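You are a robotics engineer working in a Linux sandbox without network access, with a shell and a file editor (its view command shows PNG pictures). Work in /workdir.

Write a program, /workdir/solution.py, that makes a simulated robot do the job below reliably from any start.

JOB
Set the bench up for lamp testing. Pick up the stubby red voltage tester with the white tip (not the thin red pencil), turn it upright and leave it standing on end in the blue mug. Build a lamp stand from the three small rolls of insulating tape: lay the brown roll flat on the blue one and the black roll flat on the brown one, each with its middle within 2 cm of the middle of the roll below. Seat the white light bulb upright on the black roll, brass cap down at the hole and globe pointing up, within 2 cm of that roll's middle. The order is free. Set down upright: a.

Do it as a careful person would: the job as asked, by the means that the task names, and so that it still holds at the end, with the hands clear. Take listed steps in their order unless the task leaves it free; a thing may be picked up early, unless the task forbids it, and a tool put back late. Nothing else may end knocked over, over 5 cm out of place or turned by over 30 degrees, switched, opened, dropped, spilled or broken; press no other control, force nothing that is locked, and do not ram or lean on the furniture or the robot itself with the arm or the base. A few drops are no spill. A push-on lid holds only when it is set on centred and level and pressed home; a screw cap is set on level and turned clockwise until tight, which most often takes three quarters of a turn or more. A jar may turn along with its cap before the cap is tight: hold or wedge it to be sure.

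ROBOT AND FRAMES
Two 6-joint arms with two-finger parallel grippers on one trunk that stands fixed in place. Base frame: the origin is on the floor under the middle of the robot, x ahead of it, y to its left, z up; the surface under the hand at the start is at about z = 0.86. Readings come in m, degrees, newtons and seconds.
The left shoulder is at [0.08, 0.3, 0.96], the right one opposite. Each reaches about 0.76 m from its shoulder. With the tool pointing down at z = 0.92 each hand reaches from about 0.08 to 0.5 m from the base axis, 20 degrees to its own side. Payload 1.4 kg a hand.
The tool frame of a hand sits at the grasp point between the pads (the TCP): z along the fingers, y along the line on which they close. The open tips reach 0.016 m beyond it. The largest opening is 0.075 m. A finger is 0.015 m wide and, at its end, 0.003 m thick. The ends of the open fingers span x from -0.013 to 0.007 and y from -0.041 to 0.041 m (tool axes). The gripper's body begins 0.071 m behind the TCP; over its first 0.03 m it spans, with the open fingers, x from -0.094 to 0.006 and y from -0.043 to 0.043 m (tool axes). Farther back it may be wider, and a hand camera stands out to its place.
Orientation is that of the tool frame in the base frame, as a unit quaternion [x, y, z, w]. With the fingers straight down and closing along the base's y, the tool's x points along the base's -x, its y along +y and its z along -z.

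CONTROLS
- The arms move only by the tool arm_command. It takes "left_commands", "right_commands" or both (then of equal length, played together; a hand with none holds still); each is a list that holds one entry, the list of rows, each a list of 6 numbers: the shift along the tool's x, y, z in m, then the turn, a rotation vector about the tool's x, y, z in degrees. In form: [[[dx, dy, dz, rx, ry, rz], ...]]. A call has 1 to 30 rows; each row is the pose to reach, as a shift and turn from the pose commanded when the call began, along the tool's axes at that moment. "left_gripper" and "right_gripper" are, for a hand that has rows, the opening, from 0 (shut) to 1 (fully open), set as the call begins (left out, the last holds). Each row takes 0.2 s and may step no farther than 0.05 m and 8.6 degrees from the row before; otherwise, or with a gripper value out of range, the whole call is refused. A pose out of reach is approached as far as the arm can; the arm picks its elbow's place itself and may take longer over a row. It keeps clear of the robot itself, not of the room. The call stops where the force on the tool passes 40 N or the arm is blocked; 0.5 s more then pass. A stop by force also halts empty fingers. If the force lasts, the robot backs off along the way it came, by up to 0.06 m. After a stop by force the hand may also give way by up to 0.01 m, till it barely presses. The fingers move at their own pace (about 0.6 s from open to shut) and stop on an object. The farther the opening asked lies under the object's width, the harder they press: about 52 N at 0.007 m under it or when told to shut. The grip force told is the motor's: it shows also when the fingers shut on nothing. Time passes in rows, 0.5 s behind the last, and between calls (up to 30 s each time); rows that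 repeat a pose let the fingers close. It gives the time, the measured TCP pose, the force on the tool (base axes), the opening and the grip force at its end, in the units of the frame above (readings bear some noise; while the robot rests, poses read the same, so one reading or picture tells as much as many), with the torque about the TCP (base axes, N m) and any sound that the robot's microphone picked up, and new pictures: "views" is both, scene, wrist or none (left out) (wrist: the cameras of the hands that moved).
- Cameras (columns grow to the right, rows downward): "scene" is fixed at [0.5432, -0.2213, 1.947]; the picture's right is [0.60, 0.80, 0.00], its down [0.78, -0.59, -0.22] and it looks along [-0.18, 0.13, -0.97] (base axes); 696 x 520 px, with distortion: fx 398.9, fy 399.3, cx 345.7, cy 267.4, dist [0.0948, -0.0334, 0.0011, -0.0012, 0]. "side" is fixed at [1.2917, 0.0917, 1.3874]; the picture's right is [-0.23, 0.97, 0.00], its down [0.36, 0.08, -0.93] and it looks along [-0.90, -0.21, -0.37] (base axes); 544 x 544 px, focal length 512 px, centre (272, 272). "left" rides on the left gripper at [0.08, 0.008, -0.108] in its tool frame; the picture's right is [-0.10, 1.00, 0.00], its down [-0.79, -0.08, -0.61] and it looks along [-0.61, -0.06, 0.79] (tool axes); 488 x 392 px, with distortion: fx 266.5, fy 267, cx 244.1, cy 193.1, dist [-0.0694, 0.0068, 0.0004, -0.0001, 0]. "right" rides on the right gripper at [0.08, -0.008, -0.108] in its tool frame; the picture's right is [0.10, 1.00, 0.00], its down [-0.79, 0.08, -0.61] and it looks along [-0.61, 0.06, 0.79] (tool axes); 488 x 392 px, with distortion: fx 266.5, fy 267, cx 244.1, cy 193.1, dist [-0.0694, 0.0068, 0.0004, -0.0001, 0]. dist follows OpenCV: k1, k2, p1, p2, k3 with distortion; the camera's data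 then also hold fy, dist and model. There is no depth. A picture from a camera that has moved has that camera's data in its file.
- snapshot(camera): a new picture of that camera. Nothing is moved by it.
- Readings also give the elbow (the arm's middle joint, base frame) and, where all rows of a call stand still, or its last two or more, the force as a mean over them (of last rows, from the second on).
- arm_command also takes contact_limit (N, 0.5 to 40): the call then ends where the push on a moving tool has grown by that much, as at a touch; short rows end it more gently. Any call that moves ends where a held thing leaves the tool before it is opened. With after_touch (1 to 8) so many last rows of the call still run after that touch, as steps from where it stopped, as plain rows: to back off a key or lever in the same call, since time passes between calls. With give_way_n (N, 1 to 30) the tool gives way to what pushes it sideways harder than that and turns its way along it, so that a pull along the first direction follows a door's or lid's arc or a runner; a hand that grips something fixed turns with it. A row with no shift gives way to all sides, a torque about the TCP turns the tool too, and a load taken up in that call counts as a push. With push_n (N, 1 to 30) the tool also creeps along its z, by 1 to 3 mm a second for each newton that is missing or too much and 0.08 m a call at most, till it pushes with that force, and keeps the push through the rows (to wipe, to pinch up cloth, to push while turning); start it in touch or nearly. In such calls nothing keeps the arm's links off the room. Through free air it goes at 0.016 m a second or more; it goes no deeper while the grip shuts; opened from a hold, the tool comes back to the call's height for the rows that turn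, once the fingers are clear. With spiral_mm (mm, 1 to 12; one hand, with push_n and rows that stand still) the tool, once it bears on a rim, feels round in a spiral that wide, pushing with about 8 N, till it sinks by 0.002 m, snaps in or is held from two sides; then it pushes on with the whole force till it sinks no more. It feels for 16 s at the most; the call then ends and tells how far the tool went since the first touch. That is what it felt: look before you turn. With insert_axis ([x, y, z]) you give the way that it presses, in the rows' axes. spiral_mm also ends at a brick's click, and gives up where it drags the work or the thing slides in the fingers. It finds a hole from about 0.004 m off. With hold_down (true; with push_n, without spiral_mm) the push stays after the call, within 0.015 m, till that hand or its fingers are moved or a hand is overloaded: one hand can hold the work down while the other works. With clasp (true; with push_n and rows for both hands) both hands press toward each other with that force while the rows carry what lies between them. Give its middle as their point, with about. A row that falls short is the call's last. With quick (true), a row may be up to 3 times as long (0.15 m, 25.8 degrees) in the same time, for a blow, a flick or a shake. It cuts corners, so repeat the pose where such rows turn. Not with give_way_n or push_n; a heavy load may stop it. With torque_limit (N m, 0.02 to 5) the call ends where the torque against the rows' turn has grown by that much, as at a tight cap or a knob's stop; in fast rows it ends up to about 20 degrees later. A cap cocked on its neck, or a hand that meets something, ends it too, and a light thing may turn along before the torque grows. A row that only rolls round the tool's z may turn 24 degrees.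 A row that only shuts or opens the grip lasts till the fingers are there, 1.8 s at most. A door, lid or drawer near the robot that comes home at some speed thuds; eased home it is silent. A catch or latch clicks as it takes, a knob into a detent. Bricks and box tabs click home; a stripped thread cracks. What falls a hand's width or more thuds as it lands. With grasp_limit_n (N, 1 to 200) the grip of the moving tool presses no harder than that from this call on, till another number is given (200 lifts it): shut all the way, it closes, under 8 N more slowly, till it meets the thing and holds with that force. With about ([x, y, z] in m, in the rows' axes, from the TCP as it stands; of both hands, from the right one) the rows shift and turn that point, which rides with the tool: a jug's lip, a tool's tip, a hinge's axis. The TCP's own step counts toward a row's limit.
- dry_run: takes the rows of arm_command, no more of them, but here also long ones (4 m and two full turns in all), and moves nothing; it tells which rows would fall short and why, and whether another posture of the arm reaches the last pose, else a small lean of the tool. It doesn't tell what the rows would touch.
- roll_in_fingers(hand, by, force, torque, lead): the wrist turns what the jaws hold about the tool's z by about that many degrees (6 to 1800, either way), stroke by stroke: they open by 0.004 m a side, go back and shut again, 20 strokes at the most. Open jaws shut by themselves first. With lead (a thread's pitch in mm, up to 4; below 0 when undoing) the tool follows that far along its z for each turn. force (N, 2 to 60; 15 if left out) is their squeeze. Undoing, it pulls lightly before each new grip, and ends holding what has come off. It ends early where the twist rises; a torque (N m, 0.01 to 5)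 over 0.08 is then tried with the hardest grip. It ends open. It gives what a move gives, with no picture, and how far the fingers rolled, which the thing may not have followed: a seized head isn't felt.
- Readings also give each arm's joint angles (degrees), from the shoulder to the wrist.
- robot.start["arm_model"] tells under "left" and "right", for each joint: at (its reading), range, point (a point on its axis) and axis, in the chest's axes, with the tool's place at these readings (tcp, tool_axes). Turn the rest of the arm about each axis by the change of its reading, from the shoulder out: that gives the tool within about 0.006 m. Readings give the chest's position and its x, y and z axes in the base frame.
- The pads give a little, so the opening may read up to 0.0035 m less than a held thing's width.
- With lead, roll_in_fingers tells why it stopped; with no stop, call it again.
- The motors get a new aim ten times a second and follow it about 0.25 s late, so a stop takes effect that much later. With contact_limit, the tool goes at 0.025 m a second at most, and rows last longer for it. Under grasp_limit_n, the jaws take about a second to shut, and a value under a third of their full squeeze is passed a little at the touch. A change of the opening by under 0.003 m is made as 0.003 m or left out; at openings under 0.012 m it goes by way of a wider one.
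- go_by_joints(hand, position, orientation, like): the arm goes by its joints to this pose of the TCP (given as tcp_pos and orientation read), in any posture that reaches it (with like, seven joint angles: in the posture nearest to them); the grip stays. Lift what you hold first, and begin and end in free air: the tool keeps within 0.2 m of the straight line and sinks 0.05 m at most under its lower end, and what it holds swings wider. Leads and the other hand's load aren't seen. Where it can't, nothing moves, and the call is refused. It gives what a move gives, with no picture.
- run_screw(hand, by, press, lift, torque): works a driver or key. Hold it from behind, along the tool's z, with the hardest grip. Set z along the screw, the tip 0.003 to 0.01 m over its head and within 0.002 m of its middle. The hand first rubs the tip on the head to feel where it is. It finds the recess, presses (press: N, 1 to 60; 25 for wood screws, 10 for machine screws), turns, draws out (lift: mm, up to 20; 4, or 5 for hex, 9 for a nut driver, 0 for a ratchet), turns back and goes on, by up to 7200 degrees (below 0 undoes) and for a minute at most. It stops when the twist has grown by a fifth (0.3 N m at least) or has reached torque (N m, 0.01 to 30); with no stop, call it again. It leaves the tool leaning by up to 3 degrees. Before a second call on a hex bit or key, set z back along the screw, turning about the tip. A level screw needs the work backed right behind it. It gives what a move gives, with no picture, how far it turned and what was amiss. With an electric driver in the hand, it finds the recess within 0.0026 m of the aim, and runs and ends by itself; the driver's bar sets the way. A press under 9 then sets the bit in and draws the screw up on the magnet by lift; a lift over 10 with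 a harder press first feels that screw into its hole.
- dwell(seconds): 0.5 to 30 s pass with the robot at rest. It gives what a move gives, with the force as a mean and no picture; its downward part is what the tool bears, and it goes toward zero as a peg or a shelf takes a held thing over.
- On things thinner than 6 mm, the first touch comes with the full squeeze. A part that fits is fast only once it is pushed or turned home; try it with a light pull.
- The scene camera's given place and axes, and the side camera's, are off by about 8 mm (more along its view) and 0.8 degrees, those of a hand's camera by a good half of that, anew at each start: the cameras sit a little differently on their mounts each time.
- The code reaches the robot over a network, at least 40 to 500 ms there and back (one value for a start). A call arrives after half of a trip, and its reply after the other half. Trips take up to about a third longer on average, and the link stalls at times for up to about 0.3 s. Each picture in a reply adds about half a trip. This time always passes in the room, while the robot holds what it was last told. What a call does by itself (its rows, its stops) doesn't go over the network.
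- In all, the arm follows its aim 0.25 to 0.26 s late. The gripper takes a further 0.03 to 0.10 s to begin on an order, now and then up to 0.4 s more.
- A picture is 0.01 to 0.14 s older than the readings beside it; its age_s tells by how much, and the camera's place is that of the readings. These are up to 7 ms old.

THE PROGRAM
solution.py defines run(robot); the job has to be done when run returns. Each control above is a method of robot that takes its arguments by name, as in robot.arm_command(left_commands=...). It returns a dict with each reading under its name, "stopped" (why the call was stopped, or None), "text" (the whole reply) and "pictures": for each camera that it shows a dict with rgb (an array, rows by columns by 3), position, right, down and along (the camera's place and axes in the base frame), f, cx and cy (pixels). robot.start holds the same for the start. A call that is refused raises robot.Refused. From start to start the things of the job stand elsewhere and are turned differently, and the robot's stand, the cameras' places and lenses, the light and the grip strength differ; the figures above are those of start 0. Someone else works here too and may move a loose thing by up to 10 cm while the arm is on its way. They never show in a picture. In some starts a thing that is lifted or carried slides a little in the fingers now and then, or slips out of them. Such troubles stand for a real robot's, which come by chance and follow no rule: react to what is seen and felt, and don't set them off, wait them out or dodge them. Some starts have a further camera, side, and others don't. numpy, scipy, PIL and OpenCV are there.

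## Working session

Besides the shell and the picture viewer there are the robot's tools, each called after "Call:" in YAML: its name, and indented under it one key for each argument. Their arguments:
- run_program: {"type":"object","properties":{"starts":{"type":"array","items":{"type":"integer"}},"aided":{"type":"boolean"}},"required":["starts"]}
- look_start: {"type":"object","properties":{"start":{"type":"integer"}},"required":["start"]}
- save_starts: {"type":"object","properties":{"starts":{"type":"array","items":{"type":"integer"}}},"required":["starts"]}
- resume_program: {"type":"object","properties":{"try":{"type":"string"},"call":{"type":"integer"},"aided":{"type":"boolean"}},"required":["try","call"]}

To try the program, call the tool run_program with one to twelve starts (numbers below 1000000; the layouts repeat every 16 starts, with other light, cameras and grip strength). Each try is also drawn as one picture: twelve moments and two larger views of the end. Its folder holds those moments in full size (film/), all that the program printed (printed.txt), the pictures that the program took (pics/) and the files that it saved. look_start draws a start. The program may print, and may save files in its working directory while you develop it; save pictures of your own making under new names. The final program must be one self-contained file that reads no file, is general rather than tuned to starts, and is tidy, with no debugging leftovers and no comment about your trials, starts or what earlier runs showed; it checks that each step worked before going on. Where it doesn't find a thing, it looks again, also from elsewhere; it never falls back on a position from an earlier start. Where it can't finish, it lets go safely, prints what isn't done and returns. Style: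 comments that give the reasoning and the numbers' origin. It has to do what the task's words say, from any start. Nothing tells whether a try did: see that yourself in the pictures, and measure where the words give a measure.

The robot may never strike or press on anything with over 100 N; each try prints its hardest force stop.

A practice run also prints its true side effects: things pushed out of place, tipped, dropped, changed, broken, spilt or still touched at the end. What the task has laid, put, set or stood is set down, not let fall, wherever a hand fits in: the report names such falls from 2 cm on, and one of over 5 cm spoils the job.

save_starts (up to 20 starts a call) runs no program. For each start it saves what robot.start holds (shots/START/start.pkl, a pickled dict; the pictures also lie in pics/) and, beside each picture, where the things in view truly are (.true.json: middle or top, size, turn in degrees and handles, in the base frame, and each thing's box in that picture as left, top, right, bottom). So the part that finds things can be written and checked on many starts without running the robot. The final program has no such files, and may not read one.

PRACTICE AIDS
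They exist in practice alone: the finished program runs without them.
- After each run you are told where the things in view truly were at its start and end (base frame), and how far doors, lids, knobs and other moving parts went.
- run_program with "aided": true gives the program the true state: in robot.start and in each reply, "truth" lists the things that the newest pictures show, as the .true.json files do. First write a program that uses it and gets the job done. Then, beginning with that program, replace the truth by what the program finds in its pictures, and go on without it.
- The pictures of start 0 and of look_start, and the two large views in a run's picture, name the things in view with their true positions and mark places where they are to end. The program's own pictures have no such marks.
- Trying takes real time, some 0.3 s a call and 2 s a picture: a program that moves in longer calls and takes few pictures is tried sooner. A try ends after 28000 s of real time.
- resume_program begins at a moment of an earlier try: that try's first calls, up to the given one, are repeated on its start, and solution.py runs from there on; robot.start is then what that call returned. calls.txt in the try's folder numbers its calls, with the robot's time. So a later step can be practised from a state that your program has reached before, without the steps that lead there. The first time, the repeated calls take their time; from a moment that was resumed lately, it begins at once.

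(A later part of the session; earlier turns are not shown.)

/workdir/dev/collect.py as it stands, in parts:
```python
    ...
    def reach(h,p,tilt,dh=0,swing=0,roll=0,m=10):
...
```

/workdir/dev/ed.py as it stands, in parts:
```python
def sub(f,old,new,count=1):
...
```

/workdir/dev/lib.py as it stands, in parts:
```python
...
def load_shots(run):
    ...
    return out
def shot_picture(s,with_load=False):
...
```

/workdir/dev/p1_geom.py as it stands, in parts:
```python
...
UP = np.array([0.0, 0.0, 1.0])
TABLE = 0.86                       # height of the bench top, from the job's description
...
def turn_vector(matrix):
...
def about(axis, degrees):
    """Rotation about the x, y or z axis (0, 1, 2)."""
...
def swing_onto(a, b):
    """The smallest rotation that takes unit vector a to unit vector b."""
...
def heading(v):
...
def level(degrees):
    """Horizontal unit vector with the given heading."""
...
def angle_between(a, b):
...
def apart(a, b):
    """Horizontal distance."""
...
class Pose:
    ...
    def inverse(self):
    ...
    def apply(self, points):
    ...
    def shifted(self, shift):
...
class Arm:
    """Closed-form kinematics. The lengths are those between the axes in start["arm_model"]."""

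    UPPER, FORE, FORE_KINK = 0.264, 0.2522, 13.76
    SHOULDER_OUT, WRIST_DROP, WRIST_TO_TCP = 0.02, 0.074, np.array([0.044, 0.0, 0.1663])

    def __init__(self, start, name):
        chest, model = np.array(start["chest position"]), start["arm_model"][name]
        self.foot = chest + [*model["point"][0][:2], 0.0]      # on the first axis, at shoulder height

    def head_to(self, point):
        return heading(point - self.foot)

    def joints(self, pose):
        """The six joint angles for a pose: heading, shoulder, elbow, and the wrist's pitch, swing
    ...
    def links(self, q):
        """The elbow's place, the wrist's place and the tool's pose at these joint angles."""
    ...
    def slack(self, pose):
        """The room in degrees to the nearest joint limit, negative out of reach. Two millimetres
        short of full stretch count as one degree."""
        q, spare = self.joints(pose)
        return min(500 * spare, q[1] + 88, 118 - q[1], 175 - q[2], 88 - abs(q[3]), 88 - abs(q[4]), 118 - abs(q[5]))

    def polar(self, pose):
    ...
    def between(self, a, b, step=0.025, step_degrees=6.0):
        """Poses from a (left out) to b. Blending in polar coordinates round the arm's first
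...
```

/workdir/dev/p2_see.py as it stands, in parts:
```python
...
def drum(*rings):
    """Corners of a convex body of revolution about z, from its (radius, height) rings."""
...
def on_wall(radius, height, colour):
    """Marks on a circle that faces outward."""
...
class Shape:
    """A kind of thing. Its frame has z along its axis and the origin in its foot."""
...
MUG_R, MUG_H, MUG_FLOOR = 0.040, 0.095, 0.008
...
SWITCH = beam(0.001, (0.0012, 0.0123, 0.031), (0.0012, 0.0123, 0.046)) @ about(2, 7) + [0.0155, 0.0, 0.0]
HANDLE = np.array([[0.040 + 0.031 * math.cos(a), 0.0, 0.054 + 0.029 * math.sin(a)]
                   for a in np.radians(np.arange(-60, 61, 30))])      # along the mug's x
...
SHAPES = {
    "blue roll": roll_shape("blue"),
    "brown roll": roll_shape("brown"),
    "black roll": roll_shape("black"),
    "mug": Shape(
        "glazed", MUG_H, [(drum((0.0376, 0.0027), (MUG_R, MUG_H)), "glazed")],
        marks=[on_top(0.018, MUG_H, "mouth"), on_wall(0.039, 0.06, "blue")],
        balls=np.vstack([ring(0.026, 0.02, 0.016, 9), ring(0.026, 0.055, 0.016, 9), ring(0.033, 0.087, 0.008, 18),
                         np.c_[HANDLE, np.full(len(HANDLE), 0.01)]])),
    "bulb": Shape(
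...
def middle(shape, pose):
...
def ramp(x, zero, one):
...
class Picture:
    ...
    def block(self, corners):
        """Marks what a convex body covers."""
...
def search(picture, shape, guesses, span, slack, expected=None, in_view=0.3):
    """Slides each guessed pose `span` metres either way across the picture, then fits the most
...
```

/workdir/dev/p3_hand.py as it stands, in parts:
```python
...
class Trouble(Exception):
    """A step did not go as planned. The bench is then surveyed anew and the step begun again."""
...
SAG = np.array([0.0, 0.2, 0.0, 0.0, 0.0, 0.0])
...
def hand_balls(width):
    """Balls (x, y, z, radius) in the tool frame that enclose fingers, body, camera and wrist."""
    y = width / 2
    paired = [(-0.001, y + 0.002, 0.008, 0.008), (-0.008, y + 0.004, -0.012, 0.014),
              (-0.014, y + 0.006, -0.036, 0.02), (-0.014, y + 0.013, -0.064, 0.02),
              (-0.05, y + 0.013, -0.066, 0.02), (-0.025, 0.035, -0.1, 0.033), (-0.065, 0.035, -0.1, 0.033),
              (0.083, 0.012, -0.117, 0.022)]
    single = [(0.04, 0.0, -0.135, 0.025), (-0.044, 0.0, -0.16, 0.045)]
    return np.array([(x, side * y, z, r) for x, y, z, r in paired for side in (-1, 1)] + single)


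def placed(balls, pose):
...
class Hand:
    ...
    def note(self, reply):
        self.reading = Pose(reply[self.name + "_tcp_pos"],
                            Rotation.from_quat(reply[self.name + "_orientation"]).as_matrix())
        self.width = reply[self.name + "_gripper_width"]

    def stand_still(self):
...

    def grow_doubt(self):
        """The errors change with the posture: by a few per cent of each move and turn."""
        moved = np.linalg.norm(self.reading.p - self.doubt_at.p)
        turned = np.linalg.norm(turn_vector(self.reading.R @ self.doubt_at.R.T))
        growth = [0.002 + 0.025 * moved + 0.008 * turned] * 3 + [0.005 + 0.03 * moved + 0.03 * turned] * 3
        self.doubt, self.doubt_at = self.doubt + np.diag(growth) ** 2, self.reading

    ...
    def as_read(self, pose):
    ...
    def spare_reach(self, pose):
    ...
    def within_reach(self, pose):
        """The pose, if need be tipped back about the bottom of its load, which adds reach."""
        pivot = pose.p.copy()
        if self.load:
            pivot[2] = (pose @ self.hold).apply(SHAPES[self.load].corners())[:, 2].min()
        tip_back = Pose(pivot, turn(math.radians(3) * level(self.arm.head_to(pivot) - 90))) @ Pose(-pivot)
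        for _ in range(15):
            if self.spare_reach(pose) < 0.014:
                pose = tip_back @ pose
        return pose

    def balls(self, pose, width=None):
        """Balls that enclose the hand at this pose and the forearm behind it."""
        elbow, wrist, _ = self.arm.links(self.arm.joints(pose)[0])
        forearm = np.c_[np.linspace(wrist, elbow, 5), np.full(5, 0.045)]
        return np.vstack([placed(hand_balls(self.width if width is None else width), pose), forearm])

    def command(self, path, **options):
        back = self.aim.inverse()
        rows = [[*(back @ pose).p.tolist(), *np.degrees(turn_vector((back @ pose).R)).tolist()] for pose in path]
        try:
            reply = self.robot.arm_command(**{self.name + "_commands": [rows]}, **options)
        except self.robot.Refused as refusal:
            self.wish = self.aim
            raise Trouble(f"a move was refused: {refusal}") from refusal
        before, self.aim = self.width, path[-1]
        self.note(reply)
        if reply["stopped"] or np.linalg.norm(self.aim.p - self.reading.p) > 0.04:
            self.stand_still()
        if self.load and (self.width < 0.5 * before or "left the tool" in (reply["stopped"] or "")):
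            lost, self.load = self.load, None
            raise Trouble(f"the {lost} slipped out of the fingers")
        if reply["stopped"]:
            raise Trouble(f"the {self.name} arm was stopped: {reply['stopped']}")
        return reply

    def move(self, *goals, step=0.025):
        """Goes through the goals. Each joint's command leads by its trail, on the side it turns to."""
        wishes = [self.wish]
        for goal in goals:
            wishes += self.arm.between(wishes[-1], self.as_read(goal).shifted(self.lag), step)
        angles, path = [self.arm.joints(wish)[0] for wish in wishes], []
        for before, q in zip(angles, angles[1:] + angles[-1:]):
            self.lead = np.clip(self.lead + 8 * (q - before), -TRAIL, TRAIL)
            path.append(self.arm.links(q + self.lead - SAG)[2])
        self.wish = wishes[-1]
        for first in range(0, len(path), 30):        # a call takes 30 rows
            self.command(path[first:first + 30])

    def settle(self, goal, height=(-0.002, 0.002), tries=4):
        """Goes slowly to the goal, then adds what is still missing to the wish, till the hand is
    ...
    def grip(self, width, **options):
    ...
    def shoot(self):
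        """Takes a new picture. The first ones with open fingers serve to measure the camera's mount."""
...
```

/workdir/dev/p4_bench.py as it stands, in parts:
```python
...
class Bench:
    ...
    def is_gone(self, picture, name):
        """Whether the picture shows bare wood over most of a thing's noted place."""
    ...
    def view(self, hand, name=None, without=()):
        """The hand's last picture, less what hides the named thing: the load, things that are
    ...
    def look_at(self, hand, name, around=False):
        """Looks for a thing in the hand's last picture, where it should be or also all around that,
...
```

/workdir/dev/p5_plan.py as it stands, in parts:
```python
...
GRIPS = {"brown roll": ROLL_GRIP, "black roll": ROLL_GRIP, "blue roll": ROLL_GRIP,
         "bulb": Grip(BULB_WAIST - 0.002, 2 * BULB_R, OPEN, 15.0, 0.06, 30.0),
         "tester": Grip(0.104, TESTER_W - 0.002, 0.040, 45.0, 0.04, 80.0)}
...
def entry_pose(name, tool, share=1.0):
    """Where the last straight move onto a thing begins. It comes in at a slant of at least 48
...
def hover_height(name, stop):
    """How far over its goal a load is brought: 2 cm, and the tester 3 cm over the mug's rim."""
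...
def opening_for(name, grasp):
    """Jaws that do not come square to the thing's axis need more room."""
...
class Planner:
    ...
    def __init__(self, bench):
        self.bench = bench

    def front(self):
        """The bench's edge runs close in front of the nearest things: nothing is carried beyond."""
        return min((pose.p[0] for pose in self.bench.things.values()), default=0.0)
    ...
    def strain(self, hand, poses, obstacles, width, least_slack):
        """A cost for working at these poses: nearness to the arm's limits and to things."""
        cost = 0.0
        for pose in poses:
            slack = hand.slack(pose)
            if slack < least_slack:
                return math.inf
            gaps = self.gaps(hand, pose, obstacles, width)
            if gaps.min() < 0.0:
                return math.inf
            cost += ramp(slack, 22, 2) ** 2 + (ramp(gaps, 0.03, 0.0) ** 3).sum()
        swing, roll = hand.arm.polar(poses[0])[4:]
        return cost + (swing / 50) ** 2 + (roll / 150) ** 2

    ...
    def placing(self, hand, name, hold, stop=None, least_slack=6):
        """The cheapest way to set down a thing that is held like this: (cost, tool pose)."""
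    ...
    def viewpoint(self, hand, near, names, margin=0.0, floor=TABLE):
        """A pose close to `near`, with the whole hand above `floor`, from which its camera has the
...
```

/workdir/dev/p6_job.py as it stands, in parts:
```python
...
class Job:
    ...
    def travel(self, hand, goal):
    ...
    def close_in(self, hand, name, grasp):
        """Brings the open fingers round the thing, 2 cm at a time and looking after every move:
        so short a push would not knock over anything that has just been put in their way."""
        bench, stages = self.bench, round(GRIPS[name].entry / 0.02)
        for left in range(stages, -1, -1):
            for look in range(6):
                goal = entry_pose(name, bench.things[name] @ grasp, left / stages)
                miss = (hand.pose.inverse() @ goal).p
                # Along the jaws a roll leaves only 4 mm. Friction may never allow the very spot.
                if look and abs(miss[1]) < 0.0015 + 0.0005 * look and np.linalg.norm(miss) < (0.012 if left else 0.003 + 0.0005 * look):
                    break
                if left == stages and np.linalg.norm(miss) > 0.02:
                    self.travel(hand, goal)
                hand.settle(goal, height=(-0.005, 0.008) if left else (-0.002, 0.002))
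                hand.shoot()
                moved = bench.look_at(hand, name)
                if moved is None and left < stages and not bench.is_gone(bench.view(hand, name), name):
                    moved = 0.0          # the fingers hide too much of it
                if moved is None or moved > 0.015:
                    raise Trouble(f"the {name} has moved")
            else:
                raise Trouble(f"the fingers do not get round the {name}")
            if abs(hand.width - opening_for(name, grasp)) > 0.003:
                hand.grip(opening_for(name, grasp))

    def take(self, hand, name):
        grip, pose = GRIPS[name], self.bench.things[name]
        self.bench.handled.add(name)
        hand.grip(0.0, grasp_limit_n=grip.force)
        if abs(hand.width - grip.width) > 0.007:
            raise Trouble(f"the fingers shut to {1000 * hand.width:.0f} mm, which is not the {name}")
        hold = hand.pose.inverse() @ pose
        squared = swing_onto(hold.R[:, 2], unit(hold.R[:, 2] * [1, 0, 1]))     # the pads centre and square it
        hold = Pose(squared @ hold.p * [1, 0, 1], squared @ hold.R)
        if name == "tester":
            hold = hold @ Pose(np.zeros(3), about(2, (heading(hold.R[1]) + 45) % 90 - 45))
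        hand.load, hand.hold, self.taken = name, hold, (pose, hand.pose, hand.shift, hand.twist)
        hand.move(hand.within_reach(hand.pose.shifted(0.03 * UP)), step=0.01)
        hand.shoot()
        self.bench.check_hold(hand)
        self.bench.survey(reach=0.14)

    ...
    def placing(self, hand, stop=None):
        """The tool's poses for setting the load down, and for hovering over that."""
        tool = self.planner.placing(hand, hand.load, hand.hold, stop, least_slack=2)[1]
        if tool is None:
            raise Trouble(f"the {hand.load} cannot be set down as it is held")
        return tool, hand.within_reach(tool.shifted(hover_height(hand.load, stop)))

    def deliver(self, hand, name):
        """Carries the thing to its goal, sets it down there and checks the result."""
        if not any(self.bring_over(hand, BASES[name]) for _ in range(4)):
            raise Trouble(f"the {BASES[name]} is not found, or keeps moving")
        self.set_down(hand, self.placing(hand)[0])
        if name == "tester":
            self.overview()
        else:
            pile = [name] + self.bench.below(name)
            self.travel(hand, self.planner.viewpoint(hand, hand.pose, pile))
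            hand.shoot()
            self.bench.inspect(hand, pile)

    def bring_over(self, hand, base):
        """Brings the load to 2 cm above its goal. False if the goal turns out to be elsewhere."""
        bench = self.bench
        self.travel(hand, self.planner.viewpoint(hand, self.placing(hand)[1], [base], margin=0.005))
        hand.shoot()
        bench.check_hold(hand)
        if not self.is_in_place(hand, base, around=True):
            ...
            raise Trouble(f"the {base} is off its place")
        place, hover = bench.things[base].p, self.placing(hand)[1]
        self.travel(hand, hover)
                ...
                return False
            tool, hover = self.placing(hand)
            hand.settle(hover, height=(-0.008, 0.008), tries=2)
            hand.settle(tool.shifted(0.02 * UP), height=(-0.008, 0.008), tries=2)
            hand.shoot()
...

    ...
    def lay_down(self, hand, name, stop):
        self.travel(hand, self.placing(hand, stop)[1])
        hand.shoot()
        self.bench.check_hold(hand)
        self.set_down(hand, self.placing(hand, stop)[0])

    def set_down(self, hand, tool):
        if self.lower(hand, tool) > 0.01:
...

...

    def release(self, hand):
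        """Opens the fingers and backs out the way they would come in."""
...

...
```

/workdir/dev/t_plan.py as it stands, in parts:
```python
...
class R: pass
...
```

```bash
cd /workdir/dev; cat > t_mug5.py <<'E'
from lib import *
import re
for run in sorted(sum((glob.glob(f'/workdir/runs/{r}_start*') for r in sys.argv[1:]),[])):
    T=[]
    for l in open(run+'/log.txt'):
        m=re.search(r'^\[(\d+) .*TRUTH (mug|voltage) \[(.*?)\] yaw (\S+) tilt (\S+)',l)
        if m: T.append((int(m[1]),m[2],np.array(eval(m[3])),float(m[4])))
    last=lambda k,n:[t for t in T if t[1]==k and t[0]<=n][-1]
    first=None
    for s in load_shots(run.split('/')[-1]):
        if s['load']!='tester' or s['pose'].p[2]<0.97: continue
        if (s['tag'],s['name']) not in (('look','mug'),('hold','tester')): continue
        if s['tag']=='hold' and apart(s['pose'].p,s['things']['mug'].p)>0.04: continue
        m=last('mug',s['n']); mug=m[2]-0.0185*level(m[3]); mug[2]=TABLE
        true=last('voltage',s['n'])[2]-mug; bel=middle(SHAPES['tester'],s['pose']@s['hold'])-s['things']['mug'].p
        head=heading(s['pose'].R[:,2]); e=about(2,-head)@(true-bel)*1000
        print(run[-7:],s['n'],s['tag'],'err fwd/left/up',e,'tilt %.0f'%angle_between(s['pose'].R[:,2],-UP),end=' | ' if s['pose'].p[2]>1.01 else '\n')
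    print()
E
python t_mug5.py 011 012 | grep -v '^$' | sed 's/err fwd.left.up//g' | cut -c1-230
```

```text
start11 27 look  [ 2.8  1.  -7. ] tilt 54 | start11 31 hold  [  1.7  -2.1 -12.6] tilt 46 | start11 35 look  [-1.1  0.8 -5. ] tilt 45
start14 26 look  [ 1.5  1.  -2.1] tilt 37 | start14 29 hold  [ 4.9  3.1 -5.4] tilt 61 | start14 33 look  [-0.5 -0.2 -9.2] tilt 62
start15 50 look  [-4.4 -1.8 -6.7] tilt 43 | start15 53 hold  [-5.1 -2.7 -6.8] tilt 73 | start15 58 look  [-1.4  1.2  1.7] tilt 70
_start3 74 look  [-4.3 -3.8 -6.8] tilt 49 | _start3 77 hold  [  3.4   0.1 -13.8] tilt 81 | _start3 82 look  [-0.4 -1.1 -1.5] tilt 82
_start6 47 look  [-0.2 -1.7 -0.9] tilt 47 | _start6 51 hold  [ 2.9  3.8 -2. ] tilt 77 | _start6 58 look  [-0.4  0.3 -0.5] tilt 79
_start9 56 look  [-0.8 -0.5  0.9] tilt 42 | _start9 59 hold  [ 5.4 -2.6 -5.1] tilt 72 | _start9 63 look  [-0.6  0.  -0.8] tilt 72
start16 52 look  [ 1.3 -1.2 -0.1] tilt 42 | start16 55 hold  [ 5.6  1.4 -3.8] tilt 68 | start16 60 look  [ 1.5 -0.1  0.7] tilt 68
start17 24 look  [-7.3  7.6  4.1] tilt 53 | start17 29 hold  [-12.3   4.7   3.1] tilt 83 | start17 34 look  [-12.8   4.7   4.4] tilt 82
start18 191 look  [-4.5  0.6 -5.8] tilt 34 | start18 195 hold  [-8.2 -5.6 -4.6] tilt 63 | start18 200 look  [-1.1  0.5 -6.2] tilt 64
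start21 37 look  [-2.9 -5.5 -4.3] tilt 50 | start21 40 hold  [ 0.   0.7 -8.7] tilt 83 | start21 44 look  [-1.1  1.5 -1.5] tilt 83
start23 22 look  [-2.8  0.6 -4.3] tilt 49 | start23 26 hold  [-3.4 -2.5 -5.8] tilt 78 | start23 31 look  [ 0.6  1.2 -0.6] tilt 79
start24 26 look  [ 0.4  2.  -7.6] tilt 47 | start24 29 hold  [  5.    1.8 -15. ] tilt 78 | start24 35 look  [-0.5  0.3 -0.7] tilt 78
start26 24 look  [-11.2  -4.6  -8.2] tilt 49 | start26 28 hold  [-13.5  -6.9  -8.3] tilt 74 | start26 34 look  [-5.6 -4.1 -8.5] tilt 75
start28 25 hold  [-1.5 -2.   3.1] tilt 82 | start28 25 look  [-1.5 -2.   3.1] tilt 82 | start28 29 hold  [-3.6 -1.7  2.3] tilt 82 | start28 35 look  [-2.5 -4.4  2.6] tilt 81
start29 38 look  [-1.3 -3.6 -3.6] tilt 50 | start29 43 hold  [ 1.3 -2.7 -8.4] tilt 83 | start29 47 look  [ 0.1 -2.6 -7.3] tilt 79
start31 53 look  [-0.8  0.2 -6.4] tilt 48 | start31 56 hold  [-1.8 -0.4 -6.5] tilt 70 | start31 60 look  [ -0.2  -2.3 -13.5] tilt 70
start31 100 look  [-2.  -0.9 -6.4] tilt 43 | start31 103 hold  [-2.1 -1.9 -6.7] tilt 73 | start31 107 look  [ 1.7  0.4 -0.8] tilt 75
```

```bash
cd /workdir/dev; cat > t_mug6.py <<'E'
from lib import *
import re
E=[]
for run in sorted(glob.glob(f'/workdir/runs/01[12]_start*')):
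    T=[]
    for l in open(run+'/log.txt'):
        m=re.search(r'^\[(\d+) .*TRUTH (mug|voltage) \[(.*?)\] yaw (\S+) tilt (\S+)',l)
        if m: T.append((int(m[1]),m[2],np.array(eval(m[3])),float(m[4])))
    last=lambda k,n:[t for t in T if t[1]==k and t[0]<=n][-1]
    for s in load_shots(run.split('/')[-1]):
        if s['load']!='tester' or s['pose'].p[2]<1.02 or (s['tag'],s['name'])!=('look','mug') or apart(s['pose'].p,s['things']['mug'].p)<0.05: continue
        m=last('mug',s['n']); mug=m[2]-0.0185*level(m[3]); mug[2]=TABLE+MUG_H
        true=last('voltage',s['n'])[2]-mug; head=heading(s['pose'].R[:,2]); row=[]
        for variant in range(3):
            pic=shot_picture(s,True); known=s['things']['mug']
            if variant==1:
                for c in known.apply(HANDLE): pic.block(c+0.011*np.vstack([np.eye(3),-np.eye(3)]))
            shape=SHAPES['mug']
            if variant==2: shape=Shape('glazed',MUG_H,shape.parts,shape.marks,details=[(drum((0.0395,MUG_H+0.001)),'mouth')])
            pose,sc=search(pic,shape,[known.shifted(d*0.01*pic.pose.R[:,2]) for d in (0,-.8,.8,-1.6,1.6)],0.03,[0.02]*3+[3,3,0.01],known)
            bel=middle(SHAPES['tester'],s['pose']@s['hold'])-pose.apply(MUG_H*UP); bel=swing_onto(pose.R[:,2],UP)@bel
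            row.append(np.r_[about(2,-head)@(true-bel)*1000,100*sc])
        print(run[-7:],'handle err %4.0f'%((heading(known.R[:,0])-m[3]+180)%360-180),*row); E.append(row)
E=np.array(E); print(E.mean(0)); print(E.std(0))
E
python t_mug6.py
```

```text
start11 handle err   -2 [ 4.3  0.4 -6.8 80.4] [ 4.3  0.3 -6.9 81.3] [ 4.2  0.9 -6.4 81.3]
start14 handle err   -6 [ 1.1  1.7 -3.5 81.4] [ 1.4  1.6 -2.8 91.4] [ 4.6  0.3  1.2 80.6]
start15 handle err   -5 [-5.6 -2.2 -7.3 75.7] [-5.8 -2.2 -8.1 77.1] [ 0.4 -5.5  0.2 74. ]
_start3 handle err   -3 [-4.6 -4.  -6.9 77.6] [-4.7 -3.9 -7.6 79.8] [-1.9 -4.8 -0.6 78.1]
_start6 handle err   -1 [-2.2  0.2 -5.6 77.4] [-1.8  0.1 -4.9 84.7] [ 1.2 -1.8  0.6 77.8]
_start9 handle err   -7 [ 0.  -0.   2.5 76.7] [ 0.  -0.   2.5 77.6] [ 0.6  0.2  1.4 76.3]
start16 handle err   -5 [ 0.6  0.4 -1.6 80.8] [ 1.2 -0.2 -0.5 78. ] [ 4.6 -0.8  0.3 81.5]
start17 handle err   -2 [-10.7  10.1  -0.9  86.1] [ 0.5  2.7 -7.4 83.5] [ 5.2  0.2  0.4 77.9]
start18 handle err   -3 [-4.5  0.9 -6.  85.3] [-4.3  0.8 -5.8 84.7] [ 0.7 -2.2 -0.4 84.2]
start21 handle err   -1 [-5.3 -3.7 -8.8 91.2] [-5.3 -3.9 -8.6 94.3] [-1.1 -6.2  0.1 90.4]
start23 handle err   -2 [-2.1 -1.5 -1.6 83.5] [-2.2 -1.5 -1.9 84.6] [ 0.4 -2.7  2.3 82.3]
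start24 handle err   -5 [-1.   2.1 -9.4 87.6] [-0.8  2.1 -9.4 91.9] [ 3.4 -0.2  1.1 87.7]
start26 handle err   -0 [-12.2  -5.8  -8.   68.1] [-11.8  -5.5  -8.   75.4] [-6.6 -7.6  1.1 69.5]
start29 handle err   -2 [-4.6 -5.1 -6.9 95.9] [-4.5 -5.1 -6.9 95. ] [-1.2 -6.4  1.2 96.1]
start31 handle err   -5 [-2.  -0.4 -6.6 83.3] [-2.4 -0.4 -7.8 86.5] [ 3.5 -2.8 -0.5 83.3]
start31 handle err   -5 [-3.1 -1.3 -6.7 80.2] [-3.5 -1.4 -7.  82.4] [ 3.  -3.9 -0.4 79.9]
[[-3.2 -0.5 -5.3 81.9]
 [-2.5 -1.  -5.7 84.3]
 [ 1.3 -2.7  0.1 81.3]]
[[4.  3.6 3.2 6.4]
 [3.6 2.4 3.2 6. ]
 [3.  2.7 1.9 6.2]]
```

```bash
cd /workdir/dev; cat ed.py; cat t_plan.py; cat t_scene.py; cat multi.sh; cat t_bench.py; ls ../shots | tr '\n' ' '; nproc
```

```text
def sub(f,old,new,count=1):
    s=open(f).read(); assert s.count(old)>=1,(f,old); assert count!=1 or s.count(old)==1,('many',f,old); open(f,'w').write(s.replace(old,new))
def between(f,a,b,new):
    s=open(f).read(); i=s.index(a); j=s.index(b,i) if b else len(s); open(f,'w').write(s[:i]+new+s[j:])
from lib import *
class R: pass
for s in map(int,sys.argv[1:]):
    st=pickle.load(open(f'/workdir/shots/{s}/start.pkl','rb')); T={}
    for f in sorted(glob.glob(f'/workdir/shots/{s}/pics/*.true.json')):
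        th=json.load(open(f))['things']
        if sum(t['name'].startswith('roll') for t in th)==3: T.update(truths(th))
        else: T.update({k:v for k,v in truths(th).items() if 'roll' not in k})
    r=R(); r.start=st; job=Job(r); B=job.bench; B.scene=Picture(st['pictures']['scene']); B.bare=cv2.medianBlur(B.scene.colours['wood'],5)*B.scene.clear
    off=search(B.scene,SHAPES['mug'],[true_pose('mug',T['mug'])],0.03,[.02,.02,.0005,.1,.1,.1])[0].p-true_pose('mug',T['mug']).p; off[2]=0
    B.scene.pose=B.scene.pose.shifted(-off)
    for n,t in T.items(): B.things[n]=true_pose(n,t)
    B.things['mug'].R=about(2,T['mug']['yaw']); out=[]
    for n in ('tester','tester','brown roll','black roll','bulb'):
        if job.is_done(n): continue
        t=time.time(); p=job.planner.plan(n,job.hands); h=p and p.hand
        if n!='bulb' and job.planner.is_crowded(n,p):
            q=job.planner.plan('bulb',job.hands,True); out.append(f"ASIDE {q.hand.name} c{q.cost:.1f} {1000*B.things['bulb'].p[:2]}>{1000*q.stop.p[:2]}"); B.things['bulb']=q.stop; p=job.planner.plan(n,job.hands); h=p and p.hand
        if p is None: out.append(f'{n} NONE'); continue
        g=B.things[n]@p.grasp; c,tool=job.planner.placing(h,n,p.grasp.inverse(),p.stop)
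        f=lambda q:','.join('%.0f'%v for v in h.arm.polar(q)[3:])
        out.append(f"{n[:3]} {h.name[0]} {time.time()-t:.0f}s sp{1000*h.spare_reach(g):.0f}/{1000*h.spare_reach(tool.shifted(hover_height(n,p.stop))):.0f} c{p.cost:.1f} [{f(g)}]>[{f(tool)}] gap{1000*job.planner.gaps(h,tool,B.balls([n]),GRIPS[n].opening)[2:].min():.0f}"+(f" skew{math.degrees(math.asin(g.R[2,1])):.0f} STOP({middle(SHAPES[n],p.stop)[0]:.2f},{middle(SHAPES[n],p.stop)[1]:.2f},{heading(p.stop.R[:,2]):.0f}) {time.time()-t:.0f}s" if p.stop else ''))
        B.things[n]=p.stop or job.planner.goals(n)[0]
    print(s,' | '.join(out))
# true score, best look-alike (upright / fallen) per thing on saved starts
from lib import *
from multiprocessing import Pool
class R: pass
def one(s):
    cv2.setNumThreads(1)
    st=pickle.load(open(f'/workdir/shots/{s}/start.pkl','rb')); T={}
    for f in sorted(glob.glob(f'/workdir/shots/{s}/pics/*.true.json')):
        th=json.load(open(f))['things']
        if sum(t['name'].startswith('roll') for t in th)==3: T.update(truths(th))
        else: T.update({k:v for k,v in truths(th).items() if 'roll' not in k})
    r=R(); r.start=st; hands=[Hand(r,'right'),Hand(r,'left')]
    P=Picture(st['pictures']['scene'])
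    free=P.clear.copy()
    for hand in hands:
        for ball in hand.balls(hand.pose): P.block(drum((ball[3] + 0.01, 0.0))[::4] + ball[:3])
    out=[]; ims=[]
    for n,sh in SHAPES.items():
        if n not in T: out.append(f'{n[:3]} ?'); continue
        tp=true_pose(n,T[n]); vis=P.clear[P.pixels(P.project(tp.apply(sh.corners())))].mean(); inpic=free[P.pixels(P.project(tp.apply(sh.corners())))].mean()
        near=[p for p in WORK_AREA if apart(p,middle(sh,tp))<0.045]; far=[p for p in WORK_AREA if apart(p,middle(sh,tp))>0.06+sh.height*0.5]
        pose,sc=Bench.find(P,n,near,TABLE,False,0.021,0.001,0.1)
        p2,s2=Bench.find(P,n,far,TABLE,len(sys.argv)>3,0.021,0.001,0.1)
        out.append(f"{n[:3]} {sc:.2f}/{s2:.2f}"+('' if vis>0.95 else f'(v{vis:.1f})')+('' if inpic>0.99 else f'(EDGE{inpic:.1f})'))
        if vis>0.95 and sc<0.66: ims.append(crop(P,sh,pose or tp,label=f'{s} {n} {sc:.2f}'))
        if s2>0.5: ims.append(crop(P,sh,p2,label=f'{s} FALSE {n[:3]} {s2:.2f}'))
    return s,out,ims
ims=[]
with Pool(2) as p:
    for s,out,i in p.imap(one,[s for s in range(int(sys.argv[1]),int(sys.argv[2])) if os.path.exists(f'/workdir/shots/{s}')]):
        print(s,*out); ims+=i
if ims: mont(ims[:42],'/workdir/v/a.png',7)
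rm -f ../v/m_*.jpg; i=0
for a in "$@"; do python t_bench.py $a; i=$((i+1)); cp ../v/b.jpg ../v/m_$i.jpg; done
python -c "
import cv2,numpy as np,glob
cv2.imwrite('../v/b.jpg',np.vstack([cv2.imread(f) for f in sorted(glob.glob('../v/m_*.jpg'))]))"
# usage: t_bench.py run names maxn  -> refit every shot near the recorded pose
from lib import *
run=sys.argv[1]; names=sys.argv[2].split(','); lo,hi=int(sys.argv[3]),int(sys.argv[4]); ims=[]; first={}
for s in load_shots(run):
    if not any(s['name'].startswith(n) for n in names) or not lo<=s['n']<=hi: continue
    shape=SHAPES[s['name']]
    if s['tag']=='hold':
        pic=shot_picture(s); tool,pad=s['pose'],Pose(PAD)
        g=[tool@pad@Pose([0,0,d],about(1,a))@pad.inverse()@s['hold'] for d in (0,-0.007,0.007) for a in (0,-10,10,-20,20)]
        pose,sc=search(pic,shape,g,0.012,[0.008]*3+[6,6,2 if shape.details else 0.01],tool@s["hold"]); known=tool@s['hold']
    else:
        pic=shot_picture(s,True); known=s['things'][s['name']]
        if s['name']=='mug': known=first.setdefault('mug',known)
        pose,sc=search(pic,shape,[known.shifted(d*pic.pose.R[:,2]) for d in (-0.007,0,0.007)],0.018,fit_slack(known,0.008,0.008,2),known)
    if pose is None: pose=known
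    d=1000*(middle(shape,pose)-middle(shape,known))
    ims.append(crop(pic,shape,pose,240,f"{s['n']}{s['tag'][0]} {sc:.2f} {d[0]:.0f},{d[1]:.0f},{d[2]:.0f} a{angle_between(pose.R[:,2],known.R[:,2]):.1f}",0.05))
ims+=[np.zeros_like(ims[0])]*(-len(ims)%6)
cv2.imwrite('../v/b.jpg',np.vstack([np.hstack(ims[i:i+6]) for i in range(0,len(ims),6)]))
0 1 10 11 12 13 14 15 16 17 18 19 2 20 21 22 23 24 26 27 28 29 3 30 31 32 33 34 35 36 37 38 39 4 40 41 42 43 44 45 46 47 48 49 5 50 51 52 53 54 55 56 6 7 8 9 2
```

```bash
cd /workdir/dev; cp -r ../dev /tmp/dev_012; cat > z.py <<'E'
from ed import *
# joint limits
sub('p1_geom.py','''np.array([0.044, 0.0, 0.1663])
''','''np.array([0.044, 0.0, 0.1663])
    LOW, HIGH = np.array([[-145, -88, 2, -88, -88, -118], [145, 118, 175, 88, 88, 118]])      # the joints' ranges
''')
sub('p1_geom.py','''        return min(500 * spare, q[1] + 88, 118 - q[1], 175 - q[2], 88 - abs(q[3]), 88 - abs(q[4]), 118 - abs(q[5]))
''','''        return min(500 * spare, (q - self.LOW).min(), (self.HIGH - q).min())
''')
# hand
between('p3_hand.py','    paired = [','    single =','''    paired = [(-0.001, y + 0.002, 0.008, 0.008), (-0.008, y + 0.004, -0.012, 0.014),
              (-0.014, y + 0.006, -0.036, 0.02), (-0.01, y + 0.015, -0.063, 0.02),
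              (-0.046, y + 0.011, -0.052, 0.022), (-0.082, y + 0.017, -0.058, 0.02),
              (-0.025, 0.035, -0.1, 0.033), (-0.065, 0.035, -0.1, 0.033), (0.083, 0.012, -0.117, 0.022)]
''')
sub('p3_hand.py','''        self.width = reply[self.name + "_gripper_width"]
''','''        self.width, self.angles = reply[self.name + "_gripper_width"], reply[self.name + "_joint angles"]
''')
sub('p3_hand.py','''    def grow_doubt(self):''','''    def regain_aim(self):
        """After a call that ended early it is not known from which pose rows count, and a degree
        of that makes a centimetre across the bench. A move by joints to where the hand is sets it."""
        self.stand_still()
        with contextlib.suppress(self.robot.Refused):
            self.note(self.robot.go_by_joints(hand=self.name, position=self.aim.p.tolist(), like=list(self.angles),
                                              orientation=Rotation.from_matrix(self.aim.R).as_quat().tolist()))

    def grow_doubt(self):''')
sub('p3_hand.py','''        """The pose, if need be tipped back about the bottom of its load, which adds reach."""''',
'''        """The pose, if need be tipped back about the bottom of its load. That adds reach, and
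        takes the wrist's pitch off its stop."""''')
sub('p3_hand.py','''            if self.spare_reach(pose) < 0.014:
                pose = tip_back @ pose
''','''            q, spare = self.arm.joints(self.as_read(pose))
            if spare < 0.014 or q[3] > Arm.HIGH[3] - 4:
                pose = tip_back @ pose
''')
between('p3_hand.py','''        """Balls that enclose the hand at this pose''','''    def command(''','''        """Balls that enclose the hand at this pose, the motor of its swing joint and the forearm."""
        q = self.arm.joints(pose)[0]
        elbow, wrist, _ = self.arm.links(q)
        motor = pose.apply(-Arm.WRIST_TO_TCP - about(2, -q[5]) @ [0.055, 0.0, 0.0])
        arm = np.c_[np.vstack([motor, np.linspace(wrist, elbow, 5)]), [0.036] + [0.045] * 5]
        return np.vstack([placed(hand_balls(self.width if width is None else width), pose), arm])

''')
between('p3_hand.py','''        if reply["stopped"] or np.linalg''','''        return reply''','''        stopped = reply["stopped"] or ("a pose was out of reach" if "out of reach" in reply["text"] else "")
        if stopped:
            self.regain_aim()
        if self.load and (self.width < 0.5 * before or "left the tool" in stopped):
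            lost, self.load = self.load, None
            raise Trouble(f"the {lost} slipped out of the fingers")
        if stopped:
            raise Trouble(f"the {self.name} arm did not get there ({stopped})")
''')
sub('p3_hand.py','''self.arm.links(q + self.lead - SAG)[2]''','''self.arm.links(np.clip(q + self.lead - SAG, Arm.LOW + 1, Arm.HIGH - 1))[2]''')
# mug mouth
sub('p2_see.py','''on_wall(0.039, 0.06, "blue")],
''','''on_wall(0.039, 0.06, "blue")],
        details=[(drum((0.0395, MUG_H + 0.001)), "mouth")],
''')
# planner: avoid what failed
sub('p5_plan.py','''        self.bench = bench

    def front''','''        self.bench = bench
        self.stalls = []         # tool poses that a hand could not get to, for whatever reason

    def front''')
sub('p5_plan.py','''        """A cost for working at these poses: nearness to the arm's limits and to things."""
        cost = 0.0
''','''        """A cost for working at these poses: nearness to the arm's limits, to things and to stalls."""
        cost = sum(6 * ramp(np.linalg.norm(turn_vector(stall.R @ poses[0].R.T)), 0.6, 0.2)
                   for stall in self.stalls if apart(stall.p, poses[0].p) < 0.025)
''')
between('p6_job.py','''        bench, stages = self.bench, round''','''    def take(''','''        stages = round(GRIPS[name].entry / 0.02)
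        for left in range(stages, -1, -1):
            if not self.step_toward(hand, name, grasp, left / stages):
                self.planner.stalls.append(self.bench.things[name] @ grasp)
                raise Trouble(f"the fingers do not get round the {name}")
            if abs(hand.width - opening_for(name, grasp)) > 0.003:
                hand.grip(opening_for(name, grasp))

    def step_toward(self, hand, name, grasp, share):
        """Moves and looks till the hand is seen to have this share of its entry left."""
        bench = self.bench
        goal = entry_pose(name, bench.things[name] @ grasp, share)
        if share == 1 and np.linalg.norm(goal.p - hand.pose.p) > 0.02:
            self.travel(hand, goal)
        for look in range(5):
            hand.settle(goal, height=(-0.005, 0.008) if share else (-0.002, 0.002))
            if np.linalg.norm(goal.p - hand.pose.p) > 0.012:
                return False             # something holds the hand back
            hand.shoot()
            moved = bench.look_at(hand, name)
            if moved is None and share < 1 and not bench.is_gone(bench.view(hand, name), name):
                moved = 0.0              # the fingers hide too much of it
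            if moved is None or moved > 0.015:
                raise Trouble(f"the {name} has moved")
            goal = entry_pose(name, bench.things[name] @ grasp, share)
            # Along the jaws a roll leaves only 4 mm. Friction may never allow the very spot, so
            # each further look asks for half a millimetre less.
            miss, grace = (hand.pose.inverse() @ goal).p, 0.0005 * look
            if abs(miss[1]) < 0.002 + grace and np.linalg.norm(miss) < (0.012 if share else 0.0035 + grace):
                return True
        return False

''')
between('p6_job.py','''        """The tool's poses for setting the load down, and''','''    def deliver''','''        """The tool's poses for setting the load down, for the last 2 cm above that, and for
        hovering. The tester passes the mug's rim with its switch in the middle of the mouth."""
        tool = self.planner.placing(hand, hand.load, hand.hold, stop, least_slack=2)[1]
        if tool is None:
            raise Trouble(f"the {hand.load} cannot be set down as it is held")
        over = tool
        if hand.load == "tester" and stop is None:
            over = tool.shifted((self.bench.things["mug"].p - (tool @ hand.hold).apply(TESTER_BULK)) * [1, 1, 0])
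        return tool, over.shifted(0.02 * UP), hand.within_reach(over.shifted(hover_height(hand.load, stop)))

''')
sub('p6_job.py','''        self.set_down(hand, self.placing(hand)[0])
''','''        self.set_down(hand, self.placing(hand)[0], leeway=0.04 if name == "tester" else 0.012)
''')
sub('p6_job.py','viewpoint(hand, self.placing(hand)[1], [base]','viewpoint(hand, self.placing(hand)[2], [base]')
sub('p6_job.py','bench.things[base].p, self.placing(hand)[1]','bench.things[base].p, self.placing(hand)[2]')
sub('p6_job.py','''            tool, hover = self.placing(hand)
''','''            _, inside, hover = self.placing(hand)
''')
sub('p6_job.py','hand.settle(tool.shifted(0.02 * UP), height','hand.settle(inside, height')
sub('p6_job.py','self.travel(hand, self.placing(hand, stop)[1])','self.travel(hand, self.placing(hand, stop)[2])')
sub('p6_job.py','self.set_down(hand, self.placing(hand, stop)[0])','self.set_down(hand, self.placing(hand, stop)[0], leeway=0.015)')
between('p6_job.py','''    def set_down(''','''    def release(''','''    def set_down(self, hand, tool, leeway):
        """Lets go only if the load bears within `leeway` of the goal's height: less than any thing
        or rim that it could have landed on would raise it."""
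        if self.lower(hand, tool) > leeway:
            raise Trouble(f"something is in the way of the {hand.load}")
        self.release(hand)

    @staticmethod
    def lower(hand, tool):
        """Lowers the load till it bears, and returns how far above the goal that is. The arm is so
        soft (about 0.4 N a millimetre) that aiming 3 to 7 mm too deep presses with 1 to 3 N.
        A load that has drifted on the way down is lifted once more and aimed off by that much."""
        hand.settle(tool.shifted(0.01 * UP), height=(-0.006, 1.0), tries=2)
        for again in (True, False):
            hand.move(tool.shifted(-0.003 * UP), step=0.004)
            if hand.pose.p[2] > tool.p[2] + 0.001:
                hand.move(tool.shifted(-0.007 * UP), step=0.004)
            drift = hand.pose.p - tool.p
            if not again or math.hypot(*drift[:2]) < 0.005 or drift[2] > 0.008:
                return drift[2]
            hand.move(tool.shifted(0.015 * UP), step=0.004)
            hand.lag = hand.lag - drift * [1, 1, 0]
            hand.move(tool.shifted(0.01 * UP), step=0.004)

''')
sub('p2_see.py','''HANDLE = np''','''TESTER_BULK = np.array([0.003, 0.0, 0.025])       # between the middles of its butt and of its switch
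HANDLE = np''')
E
python z.py; sh build.sh; python t_plan.py 18 2 34 50 0 1 3 4 5 6 7 8 9 10 11 12 13 14 15 2>&1 | cut -c1-420
```

```text
1769 ../solution.py
18 tes l 7s sp19/47 c7.9 [22,-23,-117]>[57,3,-19] gap14 | bro r 1s sp123/27 c1.9 [45,1,-1]>[44,10,-10] gap3 | bla r 1s sp208/20 c1.7 [45,-0,0]>[44,10,-10] gap10 | bul r 1s sp18/78 c1.1 [65,-1,1]>[65,4,-2] gap28
2 tes l 5s sp19/47 c7.9 [22,-23,-117]>[57,3,-19] gap14 | bro r 1s sp123/27 c1.9 [45,1,-1]>[44,10,-10] gap3 | bla r 1s sp208/20 c1.7 [45,-0,0]>[44,10,-10] gap10 | bul r 1s sp18/78 c1.1 [65,-1,1]>[65,4,-2] gap28
34 tes l 8s sp19/47 c7.9 [22,-23,-117]>[57,3,-19] gap14 | bro r 1s sp123/27 c1.9 [45,1,-1]>[44,10,-10] gap3 | bla r 1s sp208/20 c1.7 [45,-0,0]>[44,10,-10] gap10 | bul r 1s sp18/78 c1.1 [65,-1,1]>[65,4,-2] gap28
50 tes l 4s sp19/47 c7.9 [22,-23,-117]>[57,3,-19] gap14 | bro r 1s sp123/27 c1.9 [45,1,-1]>[44,10,-10] gap3 | bla r 1s sp208/20 c1.7 [45,-0,0]>[44,10,-10] gap10 | bul r 1s sp18/78 c1.1 [65,-1,1]>[65,4,-2] gap28
0 tes l 7s sp137/27 c7.2 [34,-11,16]>[30,-19,30] gap26 skew-0 STOP(0.46,-0.07,-80) 7s | tes r 2s sp80/77 c2.2 [3,10,107]>[73,1,-0] gap16 | bro r 1s sp134/50 c0.7 [35,-1,1]>[35,-2,3] gap23 | bla r 1s sp223/43 c0.7 [35,-1,2]>[35,-2,3] gap23 | bul r 1s sp51/96 c0.3 [55,3,-2]>[55,-3,2] gap51
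1 tes l 2s sp15/130 c3.3 [0,-0,-32]>[83,-6,1] gap13 | bro r 1s sp167/45 c1.3 [45,-3,3]>[40,23,-26] gap19 | bla r 1s sp184/52 c1.2 [45,2,-2]>[42,17,-18] gap16 | bul r 1s sp44/96 c0.4 [60,3,-2]>[60,3,-2] gap27
3 tes l 5s sp30/28 c8.6 [20,-1,3]>[4,-20,77] gap62 skew-0 STOP(0.51,0.14,-100) 5s | tes l 2s sp26/26 c4.4 [3,11,77]>[87,-3,0] gap11 | bro r 1s sp83/42 c0.7 [30,-0,1]>[30,-1,2] gap23 | bla r 1s sp100/34 c0.7 [30,-0,0]>[30,-1,2] gap23 | bul r 1s sp42/109 c0.3 [55,-3,2]>[55,-2,1] gap68
4 tes l 2s sp56/154 c2.2 [-4,3,31]>[78,-6,1] gap14 | bro r 1s sp223/36 c0.7 [25,-1,2]>[25,4,-9] gap24 | bla r 1s sp172/49 c0.7 [30,1,-2]>[30,5,-8] gap23 | bul r 1s sp59/37 c0.0 [35,-2,3]>[35,-0,0] gap71
5 tes l 3s sp21/71 c6.6 [12,9,52]>[83,0,-0] gap13 | bro r 1s sp196/32 c0.8 [35,-3,4]>[35,2,-3] gap23 | bla r 1s sp161/46 c0.8 [40,2,-3]>[40,2,-3] gap22 | bul r 1s sp70/36 c0.1 [45,-2,2]>[45,3,-3] gap70
6 tes l 3s sp32/80 c6.2 [19,-8,22]>[1,-20,87] gap62 skew-0 STOP(0.47,0.24,-100) 3s | tes l 2s sp84/36 c2.2 [-0,5,87]>[78,9,-2] gap14 | bro r 1s sp41/137 c0.7 [30,2,-3]>[30,-4,6] gap23 | bla l 1s sp68/43 c0.7 [35,1,-2]>[35,-2,3] gap23 | bul r 1s sp42/216 c0.4 [60,-3,2]>[60,2,-1] gap67
7 tes l 2s sp43/80 c2.9 [3,-6,-72]>[78,-2,0] gap14 | bro r 1s sp224/81 c0.9 [40,2,-2]>[38,13,-15] gap19 | bla r 1s sp154/73 c0.9 [40,3,-3]>[38,13,-15] gap22 | bul r 1s sp50/47 c0.0 [40,-2,2]>[40,-0,0] gap41
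8 tes l 2s sp51/10 c2.9 [-1,-5,-79]>[78,6,-1] gap14 | bro r 1s sp152/41 c0.9 [30,-3,5]>[28,-11,20] gap23 | bla r 1s sp123/38 c0.8 [30,-0,1]>[29,-6,11] gap22 | bul r 1s sp182/49 c0.0 [40,1,-1]>[40,-2,2] gap70
9 tes l 4s sp44/42 c5.7 [5,2,-25]>[1,5,-79] gap53 skew0 STOP(0.50,0.18,-120) 4s | tes l 2s sp65/28 c2.3 [2,10,101]>[73,-4,1] gap16 | bro r 1s sp206/107 c0.7 [25,0,-1]>[25,-1,1] gap24 | bla r 1s sp76/77 c0.7 [20,0,-1]>[20,-0,1] gap24 | bul r 1s sp102/79 c0.0 [30,1,-1]>[30,-1,1] gap71
10 tes l 2s sp167/52 c2.4 [7,-19,-111]>[77,3,-1] gap14 | bro r 1s sp205/41 c0.8 [35,1,-1]>[35,-4,5] gap23 | bla r 1s sp137/34 c0.8 [35,0,-0]>[35,-4,5] gap23 | bul r 1s sp49/46 c0.1 [45,-3,3]>[45,3,-3] gap70
11 tes l 5s sp174/-2 c5.3 [39,9,-11]>[34,-49,-132] gap10 | bro r 1s sp143/31 c0.7 [25,2,-4]>[25,-2,3] gap24 | bla r 1s sp134/44 c0.7 [30,1,-1]>[30,-2,3] gap23 | bul r 1s sp33/97 c0.2 [50,-2,2]>[50,-3,2] gap69
12 tes l 2s sp29/213 c2.8 [-0,-0,25]>[83,4,-0] gap13 | bro r 1s sp151/32 c0.8 [40,2,-2]>[40,3,-3] gap22 | bla r 1s sp177/46 c0.9 [45,2,-2]>[45,3,-3] gap22 | bul r 1s sp25/79 c0.6 [60,2,-1]>[60,4,-2] gap67
13 tes l 6s sp27/103 c5.6 [6,8,39]>[83,0,-0] gap13 | bro r 1s sp150/41 c0.7 [25,2,-4]>[25,-1,1] gap24 | bla r 1s sp167/33 c0.7 [25,-1,2]>[25,-1,1] gap24 | bul r 1s sp53/106 c0.2 [50,4,-3]>[50,-1,1] gap69
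14 tes l 2s sp35/36 c4.5 [12,-17,-111]>[65,5,-19] gap12 | bro r 1s sp48/111 c0.7 [25,1,-2]>[25,1,-1] gap24 | bla r 1s sp98/81 c0.8 [20,-1,2]>[20,0,-1] gap24 | bul r 1s sp30/189 c0.4 [55,-2,2]>[55,1,-1] gap68
15 tes l 5s sp17/186 c6.7 [-0,-5,4]>[83,7,-1] gap13 | ASIDE right c2.5 [ 566. -210.]>[ 606. -370.] | bro r 3s sp297/40 c0.9 [45,2,-2]>[45,-3,3] gap22 | bla r 1s sp186/34 c0.9 [45,4,-4]>[45,-3,3] gap22 | bul r 1s sp136/47 c0.3 [55,-2,2]>[55,-3,2] gap68
```

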